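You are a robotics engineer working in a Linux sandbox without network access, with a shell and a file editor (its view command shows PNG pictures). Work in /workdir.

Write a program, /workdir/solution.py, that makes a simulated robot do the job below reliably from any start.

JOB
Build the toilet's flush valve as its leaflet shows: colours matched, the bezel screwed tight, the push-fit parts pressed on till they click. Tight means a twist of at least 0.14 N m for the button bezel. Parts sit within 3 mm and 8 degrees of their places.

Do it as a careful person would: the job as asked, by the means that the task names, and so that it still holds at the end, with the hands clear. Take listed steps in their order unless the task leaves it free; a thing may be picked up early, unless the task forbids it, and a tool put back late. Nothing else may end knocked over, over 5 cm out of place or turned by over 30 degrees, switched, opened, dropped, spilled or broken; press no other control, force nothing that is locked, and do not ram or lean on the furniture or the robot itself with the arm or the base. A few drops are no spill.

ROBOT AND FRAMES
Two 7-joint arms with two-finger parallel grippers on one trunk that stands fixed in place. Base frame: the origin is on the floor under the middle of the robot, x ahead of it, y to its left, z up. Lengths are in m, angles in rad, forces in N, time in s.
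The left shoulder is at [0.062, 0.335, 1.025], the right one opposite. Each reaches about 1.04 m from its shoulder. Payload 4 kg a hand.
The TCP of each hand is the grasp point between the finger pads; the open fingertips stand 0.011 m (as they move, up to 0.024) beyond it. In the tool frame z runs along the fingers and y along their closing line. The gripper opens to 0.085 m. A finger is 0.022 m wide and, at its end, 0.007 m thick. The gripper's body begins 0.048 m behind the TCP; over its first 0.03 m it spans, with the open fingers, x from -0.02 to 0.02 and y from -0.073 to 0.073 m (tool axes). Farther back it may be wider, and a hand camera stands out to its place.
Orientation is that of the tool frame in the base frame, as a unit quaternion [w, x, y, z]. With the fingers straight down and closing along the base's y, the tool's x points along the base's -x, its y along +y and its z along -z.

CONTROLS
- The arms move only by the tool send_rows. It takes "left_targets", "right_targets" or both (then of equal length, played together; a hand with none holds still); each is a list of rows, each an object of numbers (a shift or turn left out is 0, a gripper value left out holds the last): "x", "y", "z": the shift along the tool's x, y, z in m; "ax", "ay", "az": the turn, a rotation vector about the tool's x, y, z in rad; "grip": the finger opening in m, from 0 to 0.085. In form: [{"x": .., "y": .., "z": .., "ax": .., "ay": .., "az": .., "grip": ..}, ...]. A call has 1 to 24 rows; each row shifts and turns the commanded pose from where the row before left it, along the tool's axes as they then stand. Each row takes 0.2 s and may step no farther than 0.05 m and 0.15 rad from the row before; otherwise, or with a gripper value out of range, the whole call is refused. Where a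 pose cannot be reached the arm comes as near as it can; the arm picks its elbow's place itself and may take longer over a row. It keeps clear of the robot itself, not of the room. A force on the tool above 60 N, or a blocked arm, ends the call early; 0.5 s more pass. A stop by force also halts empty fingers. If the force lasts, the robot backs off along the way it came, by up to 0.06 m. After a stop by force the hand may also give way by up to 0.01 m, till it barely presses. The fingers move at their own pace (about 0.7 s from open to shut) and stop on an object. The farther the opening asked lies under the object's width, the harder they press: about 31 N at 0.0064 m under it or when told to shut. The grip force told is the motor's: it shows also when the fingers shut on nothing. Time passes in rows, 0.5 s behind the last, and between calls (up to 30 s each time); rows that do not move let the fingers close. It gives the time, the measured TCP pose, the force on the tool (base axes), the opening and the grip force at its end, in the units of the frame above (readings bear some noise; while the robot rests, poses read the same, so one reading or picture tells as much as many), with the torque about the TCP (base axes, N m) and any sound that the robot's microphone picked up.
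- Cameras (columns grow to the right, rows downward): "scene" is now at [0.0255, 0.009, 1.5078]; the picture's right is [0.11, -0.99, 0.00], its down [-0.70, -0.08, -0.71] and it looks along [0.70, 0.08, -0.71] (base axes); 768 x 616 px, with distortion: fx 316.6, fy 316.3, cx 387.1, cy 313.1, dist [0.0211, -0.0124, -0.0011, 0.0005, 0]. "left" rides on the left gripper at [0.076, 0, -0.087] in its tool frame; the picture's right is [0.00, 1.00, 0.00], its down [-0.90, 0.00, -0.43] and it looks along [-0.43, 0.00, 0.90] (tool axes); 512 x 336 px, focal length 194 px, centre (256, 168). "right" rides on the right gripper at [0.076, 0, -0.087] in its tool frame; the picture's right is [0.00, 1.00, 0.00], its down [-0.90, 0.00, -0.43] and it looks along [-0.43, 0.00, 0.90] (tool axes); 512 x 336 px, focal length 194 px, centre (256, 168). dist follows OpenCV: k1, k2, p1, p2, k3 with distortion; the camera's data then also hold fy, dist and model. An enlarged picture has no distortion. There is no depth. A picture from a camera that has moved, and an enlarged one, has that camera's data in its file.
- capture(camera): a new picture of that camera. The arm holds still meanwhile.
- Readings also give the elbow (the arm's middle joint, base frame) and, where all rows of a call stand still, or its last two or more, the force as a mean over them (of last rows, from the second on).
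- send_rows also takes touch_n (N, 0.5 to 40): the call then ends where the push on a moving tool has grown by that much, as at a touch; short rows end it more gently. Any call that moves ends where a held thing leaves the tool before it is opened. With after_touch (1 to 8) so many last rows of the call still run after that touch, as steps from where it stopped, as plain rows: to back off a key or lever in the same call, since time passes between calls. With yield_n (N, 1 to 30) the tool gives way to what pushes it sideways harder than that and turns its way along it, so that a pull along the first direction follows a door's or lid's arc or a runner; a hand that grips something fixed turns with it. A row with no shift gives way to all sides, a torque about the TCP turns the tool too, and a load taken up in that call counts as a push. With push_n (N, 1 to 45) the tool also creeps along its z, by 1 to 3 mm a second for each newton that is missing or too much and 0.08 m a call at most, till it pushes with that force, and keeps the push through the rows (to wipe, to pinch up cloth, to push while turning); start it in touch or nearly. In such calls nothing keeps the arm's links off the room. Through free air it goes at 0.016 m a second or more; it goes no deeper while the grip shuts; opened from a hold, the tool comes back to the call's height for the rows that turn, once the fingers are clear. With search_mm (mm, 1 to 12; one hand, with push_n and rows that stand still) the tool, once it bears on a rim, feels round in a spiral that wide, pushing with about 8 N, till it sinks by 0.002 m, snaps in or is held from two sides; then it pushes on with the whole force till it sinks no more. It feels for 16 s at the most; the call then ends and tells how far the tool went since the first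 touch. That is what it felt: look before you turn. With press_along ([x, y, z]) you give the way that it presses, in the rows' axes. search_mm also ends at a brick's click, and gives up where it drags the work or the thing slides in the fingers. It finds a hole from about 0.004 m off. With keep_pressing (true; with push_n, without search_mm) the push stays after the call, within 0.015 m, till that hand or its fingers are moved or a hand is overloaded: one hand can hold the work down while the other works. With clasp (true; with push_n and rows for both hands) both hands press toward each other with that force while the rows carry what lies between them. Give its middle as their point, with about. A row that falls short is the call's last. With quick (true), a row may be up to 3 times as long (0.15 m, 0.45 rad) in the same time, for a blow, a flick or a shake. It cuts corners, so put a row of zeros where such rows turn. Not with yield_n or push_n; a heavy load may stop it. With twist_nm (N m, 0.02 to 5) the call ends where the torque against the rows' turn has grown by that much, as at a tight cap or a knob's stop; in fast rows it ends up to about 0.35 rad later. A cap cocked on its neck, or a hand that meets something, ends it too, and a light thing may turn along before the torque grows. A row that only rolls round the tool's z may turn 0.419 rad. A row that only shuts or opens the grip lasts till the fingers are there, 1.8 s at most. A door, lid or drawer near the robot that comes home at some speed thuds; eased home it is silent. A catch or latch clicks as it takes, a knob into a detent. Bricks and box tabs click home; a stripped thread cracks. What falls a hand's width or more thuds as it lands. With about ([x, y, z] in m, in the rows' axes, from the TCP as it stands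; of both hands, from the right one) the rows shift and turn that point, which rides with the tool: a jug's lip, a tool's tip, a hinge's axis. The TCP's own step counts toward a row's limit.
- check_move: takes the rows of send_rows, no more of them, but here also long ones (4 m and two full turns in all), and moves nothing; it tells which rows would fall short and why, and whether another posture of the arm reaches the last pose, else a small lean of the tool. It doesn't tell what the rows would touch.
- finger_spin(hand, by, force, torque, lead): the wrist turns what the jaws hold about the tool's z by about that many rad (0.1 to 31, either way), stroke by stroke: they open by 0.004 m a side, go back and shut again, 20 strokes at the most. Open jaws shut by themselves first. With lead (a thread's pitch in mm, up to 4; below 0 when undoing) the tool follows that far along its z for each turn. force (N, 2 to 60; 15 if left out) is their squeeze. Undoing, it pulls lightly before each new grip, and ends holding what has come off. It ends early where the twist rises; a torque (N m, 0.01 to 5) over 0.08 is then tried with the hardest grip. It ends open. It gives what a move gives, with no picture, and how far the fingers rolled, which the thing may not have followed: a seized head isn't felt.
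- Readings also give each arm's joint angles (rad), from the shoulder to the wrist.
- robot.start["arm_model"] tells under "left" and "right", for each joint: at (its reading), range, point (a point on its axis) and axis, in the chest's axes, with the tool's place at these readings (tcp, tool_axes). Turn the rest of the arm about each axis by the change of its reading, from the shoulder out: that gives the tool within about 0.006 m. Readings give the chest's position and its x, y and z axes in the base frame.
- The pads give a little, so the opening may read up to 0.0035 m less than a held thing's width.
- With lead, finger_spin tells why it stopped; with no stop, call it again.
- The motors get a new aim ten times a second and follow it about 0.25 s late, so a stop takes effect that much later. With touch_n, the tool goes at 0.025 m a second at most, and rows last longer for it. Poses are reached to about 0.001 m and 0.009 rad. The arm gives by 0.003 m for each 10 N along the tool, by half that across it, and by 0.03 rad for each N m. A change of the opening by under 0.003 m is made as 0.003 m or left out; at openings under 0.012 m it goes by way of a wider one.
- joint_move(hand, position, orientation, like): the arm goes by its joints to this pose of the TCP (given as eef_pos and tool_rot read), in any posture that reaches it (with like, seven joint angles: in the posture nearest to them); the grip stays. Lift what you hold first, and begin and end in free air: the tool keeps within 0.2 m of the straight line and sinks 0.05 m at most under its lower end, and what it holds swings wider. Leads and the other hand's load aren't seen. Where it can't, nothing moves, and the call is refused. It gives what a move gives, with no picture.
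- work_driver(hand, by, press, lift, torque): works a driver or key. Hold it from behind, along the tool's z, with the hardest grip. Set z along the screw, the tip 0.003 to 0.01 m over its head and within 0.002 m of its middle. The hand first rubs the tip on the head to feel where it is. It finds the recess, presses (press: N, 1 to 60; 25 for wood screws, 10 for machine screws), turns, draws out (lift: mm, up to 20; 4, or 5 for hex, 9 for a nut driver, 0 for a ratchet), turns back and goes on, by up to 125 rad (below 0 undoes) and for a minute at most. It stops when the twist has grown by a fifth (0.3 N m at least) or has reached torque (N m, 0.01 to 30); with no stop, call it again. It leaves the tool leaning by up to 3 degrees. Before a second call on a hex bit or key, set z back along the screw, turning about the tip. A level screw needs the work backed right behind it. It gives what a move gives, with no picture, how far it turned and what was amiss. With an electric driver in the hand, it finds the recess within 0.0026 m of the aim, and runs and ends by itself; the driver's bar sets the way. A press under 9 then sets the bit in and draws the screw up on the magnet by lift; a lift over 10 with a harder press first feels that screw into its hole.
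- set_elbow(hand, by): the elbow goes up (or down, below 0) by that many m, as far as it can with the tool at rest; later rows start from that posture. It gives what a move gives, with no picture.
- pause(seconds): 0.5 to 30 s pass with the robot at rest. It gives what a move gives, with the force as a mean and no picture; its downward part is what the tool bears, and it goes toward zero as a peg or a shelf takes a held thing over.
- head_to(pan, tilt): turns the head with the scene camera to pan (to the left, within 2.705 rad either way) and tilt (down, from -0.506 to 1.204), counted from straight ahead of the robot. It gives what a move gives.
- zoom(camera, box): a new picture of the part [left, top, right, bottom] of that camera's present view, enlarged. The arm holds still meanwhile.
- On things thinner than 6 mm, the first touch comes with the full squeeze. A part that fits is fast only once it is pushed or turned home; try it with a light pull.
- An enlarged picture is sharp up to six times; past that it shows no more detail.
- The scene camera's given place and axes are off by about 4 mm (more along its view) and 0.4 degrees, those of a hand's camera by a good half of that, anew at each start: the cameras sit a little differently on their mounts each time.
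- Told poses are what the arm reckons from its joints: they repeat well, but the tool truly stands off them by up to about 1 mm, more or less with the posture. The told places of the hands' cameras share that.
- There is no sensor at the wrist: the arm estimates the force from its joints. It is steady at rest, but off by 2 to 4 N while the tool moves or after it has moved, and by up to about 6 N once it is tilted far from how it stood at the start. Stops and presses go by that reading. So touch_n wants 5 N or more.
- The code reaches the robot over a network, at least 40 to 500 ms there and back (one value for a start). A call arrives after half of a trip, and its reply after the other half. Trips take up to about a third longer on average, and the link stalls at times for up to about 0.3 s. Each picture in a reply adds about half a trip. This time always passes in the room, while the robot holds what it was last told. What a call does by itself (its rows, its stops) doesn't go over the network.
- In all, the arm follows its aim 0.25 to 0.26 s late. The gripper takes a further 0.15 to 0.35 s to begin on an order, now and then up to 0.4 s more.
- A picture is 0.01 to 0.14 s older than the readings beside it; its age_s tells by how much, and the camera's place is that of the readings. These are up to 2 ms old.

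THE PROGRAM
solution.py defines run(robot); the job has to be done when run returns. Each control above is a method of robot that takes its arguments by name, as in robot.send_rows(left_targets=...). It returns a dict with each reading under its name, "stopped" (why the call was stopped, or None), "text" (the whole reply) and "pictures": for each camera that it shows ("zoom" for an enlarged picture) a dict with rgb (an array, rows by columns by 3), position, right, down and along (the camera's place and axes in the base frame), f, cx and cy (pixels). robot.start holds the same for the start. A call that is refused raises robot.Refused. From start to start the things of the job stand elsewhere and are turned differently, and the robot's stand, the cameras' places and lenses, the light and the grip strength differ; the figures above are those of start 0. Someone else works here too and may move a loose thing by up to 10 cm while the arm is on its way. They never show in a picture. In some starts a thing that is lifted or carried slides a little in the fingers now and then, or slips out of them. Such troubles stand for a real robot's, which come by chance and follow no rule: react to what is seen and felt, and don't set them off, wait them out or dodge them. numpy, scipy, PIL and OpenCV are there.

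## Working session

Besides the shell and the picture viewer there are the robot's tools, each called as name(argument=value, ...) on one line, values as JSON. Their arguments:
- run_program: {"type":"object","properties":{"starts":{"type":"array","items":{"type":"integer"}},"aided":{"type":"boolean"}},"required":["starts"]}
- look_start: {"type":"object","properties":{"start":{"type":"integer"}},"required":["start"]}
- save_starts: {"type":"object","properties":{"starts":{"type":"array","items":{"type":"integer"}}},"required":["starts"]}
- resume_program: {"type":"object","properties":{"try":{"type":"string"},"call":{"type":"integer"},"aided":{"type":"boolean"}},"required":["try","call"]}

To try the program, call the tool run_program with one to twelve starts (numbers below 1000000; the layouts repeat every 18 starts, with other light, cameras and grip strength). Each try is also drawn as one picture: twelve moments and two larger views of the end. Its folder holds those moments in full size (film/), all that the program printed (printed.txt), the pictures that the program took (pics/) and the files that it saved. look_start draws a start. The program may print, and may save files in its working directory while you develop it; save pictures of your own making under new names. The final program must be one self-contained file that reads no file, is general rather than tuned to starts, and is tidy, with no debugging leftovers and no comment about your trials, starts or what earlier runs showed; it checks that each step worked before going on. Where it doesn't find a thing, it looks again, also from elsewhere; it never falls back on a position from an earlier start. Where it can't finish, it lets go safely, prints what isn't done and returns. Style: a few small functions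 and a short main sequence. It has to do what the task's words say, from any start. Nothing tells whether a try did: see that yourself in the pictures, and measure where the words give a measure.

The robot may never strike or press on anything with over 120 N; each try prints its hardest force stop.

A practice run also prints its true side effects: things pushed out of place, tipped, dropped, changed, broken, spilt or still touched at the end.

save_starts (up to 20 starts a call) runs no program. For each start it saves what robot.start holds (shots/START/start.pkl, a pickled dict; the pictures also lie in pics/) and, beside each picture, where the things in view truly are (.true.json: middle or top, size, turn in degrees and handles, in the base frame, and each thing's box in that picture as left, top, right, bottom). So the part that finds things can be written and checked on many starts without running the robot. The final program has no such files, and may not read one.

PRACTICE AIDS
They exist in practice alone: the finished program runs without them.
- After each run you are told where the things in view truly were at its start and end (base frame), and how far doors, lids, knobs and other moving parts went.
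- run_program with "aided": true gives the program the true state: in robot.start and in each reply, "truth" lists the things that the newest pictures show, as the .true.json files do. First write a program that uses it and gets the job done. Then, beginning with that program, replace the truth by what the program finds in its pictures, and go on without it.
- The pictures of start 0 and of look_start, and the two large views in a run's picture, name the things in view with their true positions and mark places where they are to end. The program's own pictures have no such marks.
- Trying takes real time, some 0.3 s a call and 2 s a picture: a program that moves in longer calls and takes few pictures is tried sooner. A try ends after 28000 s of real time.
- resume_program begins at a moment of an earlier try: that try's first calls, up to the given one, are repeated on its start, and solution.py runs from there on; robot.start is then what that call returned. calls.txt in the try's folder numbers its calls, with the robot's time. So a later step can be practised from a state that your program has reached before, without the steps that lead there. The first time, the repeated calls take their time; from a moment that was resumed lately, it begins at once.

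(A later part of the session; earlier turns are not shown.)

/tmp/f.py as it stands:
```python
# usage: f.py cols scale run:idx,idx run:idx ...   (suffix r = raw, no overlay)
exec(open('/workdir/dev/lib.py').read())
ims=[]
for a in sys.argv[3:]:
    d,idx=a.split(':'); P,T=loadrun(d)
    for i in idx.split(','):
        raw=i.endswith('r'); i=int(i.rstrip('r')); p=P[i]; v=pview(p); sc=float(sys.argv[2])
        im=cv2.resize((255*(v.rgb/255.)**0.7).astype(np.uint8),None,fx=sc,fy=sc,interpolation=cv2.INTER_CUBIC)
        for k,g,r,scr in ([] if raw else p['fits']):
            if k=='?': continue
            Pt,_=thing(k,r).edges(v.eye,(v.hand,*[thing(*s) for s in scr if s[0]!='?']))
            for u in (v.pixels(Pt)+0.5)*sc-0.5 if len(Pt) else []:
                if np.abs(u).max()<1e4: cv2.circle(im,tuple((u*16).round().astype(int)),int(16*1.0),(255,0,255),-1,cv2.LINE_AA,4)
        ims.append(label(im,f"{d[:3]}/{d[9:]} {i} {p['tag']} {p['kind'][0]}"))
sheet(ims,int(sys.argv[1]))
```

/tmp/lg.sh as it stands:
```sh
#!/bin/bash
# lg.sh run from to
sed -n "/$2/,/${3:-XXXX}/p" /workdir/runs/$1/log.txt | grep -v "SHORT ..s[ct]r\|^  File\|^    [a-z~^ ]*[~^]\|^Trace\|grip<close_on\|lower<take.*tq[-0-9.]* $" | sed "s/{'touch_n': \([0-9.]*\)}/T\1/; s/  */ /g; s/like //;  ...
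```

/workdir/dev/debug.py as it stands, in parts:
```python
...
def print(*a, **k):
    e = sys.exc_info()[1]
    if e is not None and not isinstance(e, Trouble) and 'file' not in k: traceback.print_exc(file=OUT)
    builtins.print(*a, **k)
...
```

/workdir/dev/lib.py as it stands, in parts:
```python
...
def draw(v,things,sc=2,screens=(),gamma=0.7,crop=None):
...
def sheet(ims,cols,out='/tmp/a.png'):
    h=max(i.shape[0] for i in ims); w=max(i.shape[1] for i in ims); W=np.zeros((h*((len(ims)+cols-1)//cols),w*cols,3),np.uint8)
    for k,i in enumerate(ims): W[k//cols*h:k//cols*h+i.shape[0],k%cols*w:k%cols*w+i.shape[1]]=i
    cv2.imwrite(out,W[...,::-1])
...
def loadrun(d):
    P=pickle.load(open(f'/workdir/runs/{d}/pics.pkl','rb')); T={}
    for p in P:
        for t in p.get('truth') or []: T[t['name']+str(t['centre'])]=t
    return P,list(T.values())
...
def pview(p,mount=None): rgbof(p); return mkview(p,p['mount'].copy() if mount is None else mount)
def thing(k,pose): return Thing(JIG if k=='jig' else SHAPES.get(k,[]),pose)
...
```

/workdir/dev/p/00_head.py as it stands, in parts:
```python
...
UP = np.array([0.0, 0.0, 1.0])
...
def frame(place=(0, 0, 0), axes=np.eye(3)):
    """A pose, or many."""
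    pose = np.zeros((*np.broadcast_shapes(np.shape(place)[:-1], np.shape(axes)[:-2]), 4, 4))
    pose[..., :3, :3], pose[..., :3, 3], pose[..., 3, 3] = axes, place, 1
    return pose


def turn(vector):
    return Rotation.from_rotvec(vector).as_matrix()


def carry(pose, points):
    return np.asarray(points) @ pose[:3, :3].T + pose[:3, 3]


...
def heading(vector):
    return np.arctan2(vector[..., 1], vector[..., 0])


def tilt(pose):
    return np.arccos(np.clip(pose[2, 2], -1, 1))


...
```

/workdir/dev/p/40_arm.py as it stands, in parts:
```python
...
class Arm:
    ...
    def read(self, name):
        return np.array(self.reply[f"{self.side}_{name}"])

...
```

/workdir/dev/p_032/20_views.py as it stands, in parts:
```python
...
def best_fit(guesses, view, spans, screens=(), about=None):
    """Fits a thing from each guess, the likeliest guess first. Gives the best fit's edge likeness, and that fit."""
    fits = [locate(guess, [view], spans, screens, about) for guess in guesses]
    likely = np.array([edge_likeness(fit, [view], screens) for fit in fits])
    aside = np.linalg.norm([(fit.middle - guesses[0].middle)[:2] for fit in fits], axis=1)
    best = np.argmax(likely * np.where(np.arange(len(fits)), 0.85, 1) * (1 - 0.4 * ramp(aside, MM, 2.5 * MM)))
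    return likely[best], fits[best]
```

View /tmp/a.png

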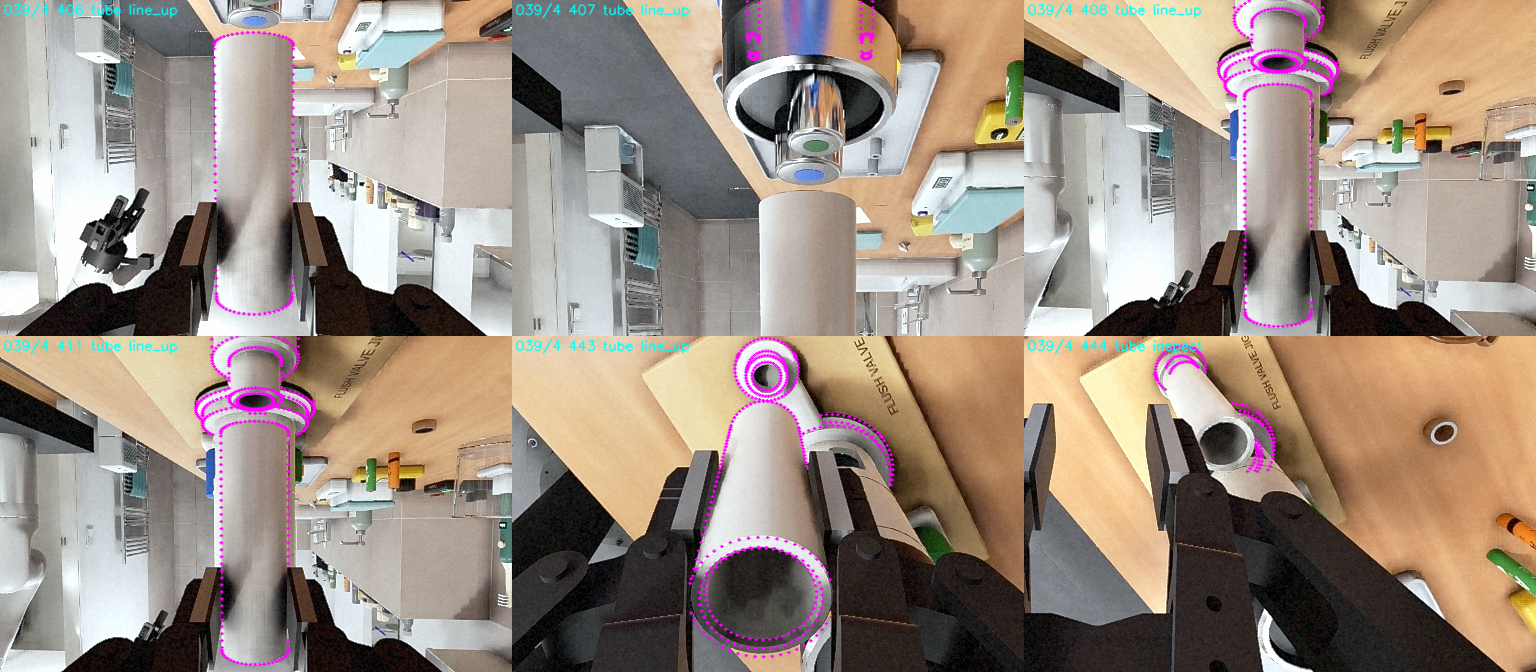

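```bash
cd /workdir; /tmp/lg.sh 039_start14 "== head" "== blue rod" 130 | grep "see_seated\|see_jig\|line_up\|turn\|heard" | cut -c1-125; /tmp/lg.sh 039_start6 "== green rod" "== green rod call 710" 150 | grep -v "lower<slide_on\|TROUBLE.*see_seat" | head -24;  python /tmp/f.py 4 0.75 039_start6:104,105,107,110 039_start14:103,105,112,113 039_start4:43,125,99,71 039_start5:78,185,186,187
```

```text
 pic52 see_jig jig 0.55 moved [ 1.5 -0.7 0. ] err[-0.1 -1.8 0.8] tilt 0.0/0 yaw 126.9/127.0
 pic53 line_up cage 0.54 moved [0.4 0.2 0. ] err[ 0.2 -1.6 0.3] tilt 0.0/0
 pic54 see_jig jig 0.57 moved [-0.2 0.1 -0. ] err[-0.4 -0.7 0.8] tilt 0.0/0 yaw 126.9/127.0
 pic55 see_seated head 0.70 moved [-0.8 0.5 2.6] err[ 0.2 -1. 1.9] tilt 1.2/0 yaw 131.6/132.0
 [252] t462 press<press_on_top T22.8 z181.8 w0.0 f[1.7 2.5 3.5] heard: snap | TOUCH row 12
 pic56 see_jig jig 0.49 moved [ 0.3 0.5 -0. ] err[ 0. -1.2 0.8] tilt 0.0/0 yaw 126.5/127.0
 pic57 see_seated head 0.68 moved [-0.6 0.1 0.4] err[-0.2 -0.9 0.8] tilt 1.4/0 yaw 131.6/132.0
 pic61 see_jig jig 0.49 moved [-0.7 -0.3 0. ] err[-0.7 -1.4 0.8] tilt 0.0/0 yaw 126.6/127.0
 pic62 line_up head 0.70 moved [-0.1 0.1 0. ] err[-0.4 -1.1 0.4] tilt 0.0/0 yaw 131.7/132.0
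 pic63 see_jig jig 0.63 moved [0.4 0.6 0. ] err[-0.3 -0.8 0.8] tilt 0.0/0 yaw 126.4/127.0
 pic64 see_seated bezel 0.76 moved [-0. -0. 6.] err[-0. -0.5 0.3] tilt 0.3/0
 [299] t540 stroke<screw z167.1 w57.3 f[0.5 1.6 4.6] heard: pop
 turn 90 free offset 5.0 true [140.0, 129.0, 127.0] f[0. 2. 5.]
 [302] t543 grip<screw z164.8 w69.1 f[-0.1 1.6 0.5] heard: snap
 turn 90 free offset 5.0 true [50.0, 129.0, 127.0] f[0. 0. 6.]
 turn 90 free offset 5.0 true [-41.0, 129.0, 127.0] f[-1. 1. 4.]
 turn 90 free offset 5.0 true [-131.0, 129.0, 127.0] f[-1. 2. 5.]
 turn 90 free offset 5.0 true [138.0, 129.0, 127.0] f[-3. 0. 4.]
 turn 90 free offset 5.0 true [48.0, 129.0, 127.0] f[1. 1. 4.]
 turn 90 free offset 5.0 true [-43.0, 129.0, 127.0] f[-0. 0. 6.]
 turn 90 free offset 5.0 true [-132.0, 129.0, 127.0] f[2. 1. 5.]
 turn 90 free offset 5.0 true [138.0, 129.0, 127.0] f[1. 0. 6.]
 turn 45 free offset 5.0 true [93.0, 129.0, 127.0] f[0. 2. 7.]
 turn 10 offset 5.1 true [82.0, 129.0, 127.0] f[-0. 2. 5.]
 turn 10 offset 5.2 true [72.0, 129.0, 127.0] f[1. 1. 5.]
 turn 10 offset 5.2 true [61.0, 129.0, 127.0] f[-0. 2. 6.]
 turn 11 offset 4.9 true [51.0, 129.0, 127.0] f[0. 1. 5.]
 turn 10 offset 5.1 true [40.0, 129.0, 127.0] f[ 1. -2. 8.]
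 turn 10 offset 5.1 true [30.0, 129.0, 127.0] f[ 0. -0. 7.]
 turn 10 offset 5.1 true [19.0, 129.0, 127.0] f[1. 0. 5.]
 turn 10 offset 5.0 true [9.0, 129.0, 127.0] f[-2. 1. 6.]
 turn 10 offset 5.1 true [-1.0, 129.0, 127.0] f[-2. 0. 5.]
 turn 10 offset 5.1 true [-12.0, 129.0, 127.0] f[-1. -0. 5.]
 turn 10 offset 5.2 true [-22.0, 129.0, 127.0] f[ 1. -1. 7.]
 turn 10 offset 5.2 true [-32.0, 129.0, 127.0] f[-2. 1. 5.]
 turn 7 offset 4.9 true [-40.0, 129.0, 127.0] f[-1. -0. 7.]
 turn 10 offset 5.1 true [-50.0, 129.0, 127.0] f[-1. 0. 6.]
 turn 10 offset 5.0 true [-60.0, 129.0, 127.0] f[-1. 2. 6.]
 turn 10 offset 5.0 true [-71.0, 129.0, 127.0] f[ 1. -1. 5.]
 turn 10 offset 5.0 true [-81.0, 129.0, 127.0] f[ 0. -0. 6.]
 turn 10 offset 5.0 true [-92.0, 129.0, 127.0] f[ 1. -0. 5.]
 turn 10 offset 5.1 true [-102.0, 129.0, 127.0] f[1. 1. 4.]
 turn 10 offset 5.2 true [-112.0, 129.0, 127.0] f[-2. -1. 6.]
 turn 10 offset 4.4 true [-123.0, 129.0, 127.0] f[1. 1. 4.]
 turn 7 offset 2.5 true [-130.0, 127.0, 127.0] f[ 2. -0. 4.]
 turn 8 offset -0.4 true [-137.0, 124.0, 127.0] f[0. 1. 6.]
 turn 5 offset -5.2 true [-142.0, 119.0, 127.0] f[-1. -1. 5.]
 pic99 see_jig jig 0.45 moved [0.5 0.7 0. ] err[-0.1 -1.2 0.8] tilt 0.0/0 yaw 126.5/127.0
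 pic100 see_seated bezel 0.74 moved [-0.3 -0.9 0.2] err[-0.2 -0.8 0.5] tilt 0.3/0
== green rod call 478 cpu 124
 unwind left [-1.1 -0.4 -0.2 1.9 -0.5 1.3 0.9] [-0.3 -0.4 0.2 1.9 -0.2 1.2 0.5] [0.336 0.419 1.167]
 plan 1.2 right aim[-0.7 0.75 -0. ] flaw 0.0 w0.012 
 pic103 look_over green rod 0.68 moved [-0.3 0.3 -0. ] err[ 0.2 -1.5 -0.4] tilt 0.0/0
 plan 1.2 right aim[-0.7 0.75 -0. ] flaw 0.0 w0.012 
 pic104 look_over green rod 0.76 moved [ 0.1 0.1 -0. ] err[ 0.4 -1.4 -0.4] tilt 0.0/0
 pic105 see_load green rod 0.39 moved [ 0.2 -1. 5.8] err[1.2 0.6 5.5] tilt 7.2/1
 pic106 see_jig jig 0.62 moved [ 0.6 -0. 0. ] err[ 0.4 -0.8 0.1] tilt 0.0/0 yaw 16.1/16.0
 pic107 see_load green rod 0.36 moved [-0. -0.3 -0. ] err[1.9 0.8 5.4] tilt 1.1/8
 pic107 line_up head 0.63 moved [-0.1 -0.1 0. ] err[ 0.7 -0.8 -0.3] tilt 0.0/0 yaw 12.9/13.0
 slide_on seated z173.1 aim[0.63 0.6 0. ] mouth 28
 in: False off [ 0.9 -0. 38. ]
 pic108 see_load green rod 0.45 moved [ 0.1 -0.1 6.2] err[ 3.4 1.2 10. ] tilt 4.0/15
 pic109 see_jig jig 0.63 moved [ 0.3 -0. 0. ] err[ 0.7 -0.9 0.1] tilt 0.0/0 yaw 16.1/16.0
 pic110 see_load green rod 0.41 moved [-0.6 -0.2 0. ] err[ 2.2 -0.8 10.9] tilt 1.7/11
 pic110 line_up head 0.61 moved [-0.1 0.1 0. ] err[ 0.9 -0.7 -0.3] tilt 0.0/0 yaw 12.7/13.0
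 slide_on seated z166.3 aim[0.63 0.7 0. ] mouth 28
 SHORT ['slide_on', 'slide_on'] right [-0.2 0. 6.7] 0.21 [ 0.419 0.906 -0.852 0.967 1.023 0.881 -0.625] 
 SHORT ['slide_on', 'slide_on'] right [1.2 0.9 8.5] 0.18 [ 0.412 0.909 -0.857 0.967 1.018 0.873 -0.609] 
 SHORT ['slide_on', 'slide_on'] right [ 0.6 -0.3 5.9] 0.19 [ 0.421 0.908 -0.846 0.96 1.016 0.881 -0.618] 
 SHORT ['slide_on', 'slide_on'] right [ 0.8 -0.1 8.2] 0.2 [ 0.417 0.909 -0.848 0.96 1.011 0.876 -0.607] 
 SHORT ['slide_on', 'slide_on'] right [0.2 0.1 5.4] 0.22 [ 0.426 0.908 -0.838 0.949 0.995 0.885 -0.592] 
 SHORT ['slide_on', 'slide_on'] right [0.1 0.2 7.7] 0.23 [ 0.424 0.904 -0.831 0.963 1. 0.869 -0.604] 
 SHORT ['slide_on', 'slide_on'] right [-0.3 0.2 5.7] 0.2 [ 0.436 0.897 -0.808 0.967 0.988 0.869 -0.614] 
```

View /tmp/a.png

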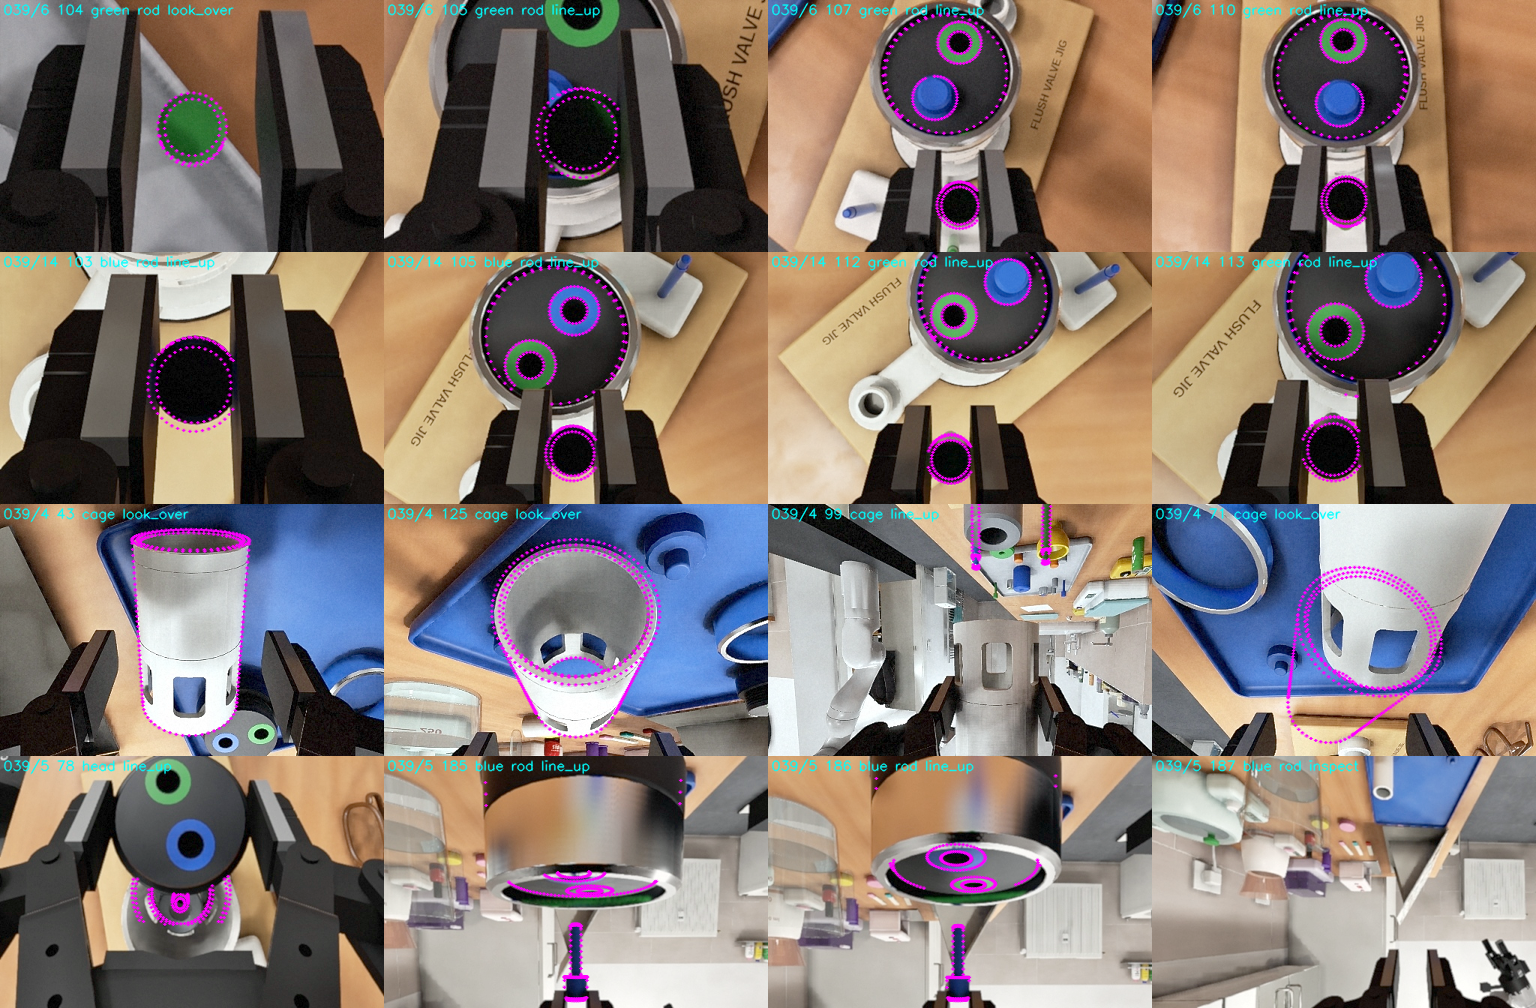

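```bash
cd /workdir; for r in 4 5 6 14; do echo "# $r"; sed -n '/== head/,/== bezel/p' runs/039_start$r/log.txt | grep "press<\|lower<slide\|lower<press\|slide_on seated\|see_seated head like 0.[4-9]" | sed "s/{'touch_n': \([0-9.]*\)}/T\1/; s/  */ /g; s/ tq[-0-9.]*//; s/; the commanded.*//; s/\[[0-9]*\] t[0-9]* //; s/TOUCH row.*//" | cut -c1-120; done
cat > /tmp/t11.py <<'EOF'
exec(open('/workdir/dev/lib.py').read())
P,_=loadrun('039_start4'); ims=[]
for i in 43,125,151,202:
    p=P[i]; v=pview(p); k,g,r,scr=p['fits'][-1]; t=[t for t in p['truth'] if t['name']=='valve cage'][0]
    th=thing(k,g); c=carry(g,[0,0,.05]); print(i,'guess err',((c-t['centre'])*1e3).round(1),'tilt',np.degrees(tilt(g)).round(1),'fit err',((carry(r,[0,0,.05])-t['centre'])*1e3).round(1),np.degrees(tilt(r)).round(1), t['centre'],t['foot_top_z'])
    about=frame(th.middle,turn(UP*heading(g[:3,2])))
    for sp in [7,7,1,0,3,10],[7,7,3,0,3,10],[7,7,6,0,6,10]:
        l,f=best_fit([th],v,sp,[],about); print('   ',sp,round(l,2),((carry(f.pose,[0,0,.05])-t['centre'])*1e3).round(1),np.degrees(tilt(f.pose)).round(1))
    ims.append(draw(v,[f],1.5))
sheet(ims,2)
EOF
python /tmp/t11.py
```

```text
# 4
 slide_on seated z155.7 aim[-0.86 0.13 -0. ] mouth 8
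 lower<slide_on T10 z156.3 w57.5 f[-0.7 0.1 1.3] 
 press<press_in_grip T14 z156.2 w57.5 f[-0.9 0. -0.9] 
 press<press_in_grip T21 z155.1 w57.5 f[-1.8 0.1 -0.3] 
 press<press_in_grip T28 z149.3 w56.8 f[-1.5 -0.4 -1.3] heard: snap | 
 pic214 see_seated head like 0.69 moved [0.1 0.1 0.2] err[ 0.9 -1.2 0.4] tilt 1.2/0 yaw 86.6/87.0
# 5
 slide_on seated z158.3 aim[-3.01 -0.45 -0.01] mouth 8
 lower<slide_on T10 z160.3 w57.2 f[-1.4 -0.5 6.3] 
 press<press_in_grip T14 z160.3 w57.2 f[-1.4 -1.2 1.1] 
 press<press_in_grip T21 z157.7 w57.2 f[-0.4 -1.6 -2. ] heard: snap | 
 pic109 see_seated head like 0.73 moved [0.2 0.2 0.1] err[-0.8 0.6 0. ] tilt 0.2/0 yaw 118.4/118.0
# 6
 slide_on seated z152.2 aim[ 0.38 0. -0. ] mouth 8
 lower<slide_on T10 z154.2 w56.8 f[-1.1 2.1 6.6] 
 press<press_in_grip T14 z154.3 w56.8 f[-1. 1.5 3.7] 
 press<press_in_grip T21 z152.7 w56.8 f[-1.7 1.1 1. ] heard: snap | 
 pic55 see_seated head like 0.75 moved [-0. -0.1 0.1] err[ 0.2 0.1 -0.3] tilt 0.8/0 yaw 22.0/22.0
# 14
 slide_on seated z155.4 aim[-0.99 0.59 -0.01] mouth 8
 lower<slide_on T10 z160.1 w58.0 f[-5.2 3.4 6.1] 
 press<press_in_grip T14 z160.2 w58.0 f[-4.2 1.8 1.9] 
 press<press_in_grip T21 z152.6 w58.0 f[-3.7 -0.8 2.1] 
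 press<press_in_grip T28 z151.5 w58.0 f[-0.7 -1.9 1.9] 
 pic55 see_seated head like 0.70 moved [-0.8 0.5 2.6] err[ 0.2 -1. 1.9] tilt 1.2/0 yaw 131.6/132.0
 lower<press_on_top T6.0 z183.2 w0.0 f[2.5 0.6 4.3] 
 press<press_on_top T22.8 z181.8 w0.0 f[1.7 2.5 3.5] heard: snap | 
 pic57 see_seated head like 0.68 moved [-0.6 0.1 0.4] err[-0.2 -0.9 0.8] tilt 1.4/0 yaw 131.6/132.0
43 guess err [2.3 0.2 1.7] tilt 90.4 fit err [2.9 0.2 1.7] 90.3 [0.643, 0.448, 0.86] [0.832, 0.889]
    [7, 7, 1, 0, 3, 10] 0.34 [2.9 0.2 1.7] 90.3
    [7, 7, 3, 0, 3, 10] 0.36 [2.7 0.2 1.6] 90.4
    [7, 7, 6, 0, 6, 10] 0.41 [2.5 0.3 1.3] 90.5
125 guess err [-1.  -2.7  0.4] tilt 89.9 fit err [-1.3 -3.2  0.3] 90.2 [0.63, 0.285, 0.861] [0.823, 0.899]
    [7, 7, 1, 0, 3, 10] 0.3 [-1.3 -3.2  0.3] 90.2
    [7, 7, 3, 0, 3, 10] 0.37 [-0.9 -2.7  0.2] 90.3
    [7, 7, 6, 0, 6, 10] 0.41 [-0.7 -2.5  0.1] 90.3
151 guess err [-0.9 -2.6  0.3] tilt 90.0 fit err [-1.3 -3.   0.2] 90.2 [0.63, 0.285, 0.861] [0.823, 0.899]
    [7, 7, 1, 0, 3, 10] 0.34 [-1.2 -2.9  0.3] 90.3
    [7, 7, 3, 0, 3, 10] 0.41 [-0.8 -2.4  0.1] 90.3
    [7, 7, 6, 0, 6, 10] 0.46 [-0.7 -2.2  0. ] 90.3
202 guess err [-0.4 -2.2  0.3] tilt 90.2 fit err [-0.8 -2.5  0.3] 90.3 [0.63, 0.285, 0.861] [0.823, 0.899]
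    [7, 7, 1, 0, 3, 10] 0.38 [-1.  -2.7  0.3] 90.2
    [7, 7, 3, 0, 3, 10] 0.49 [-0.5 -2.1  0.1] 90.3
    [7, 7, 6, 0, 6, 10] 0.53 [-0.3 -1.9  0. ] 90.4
```

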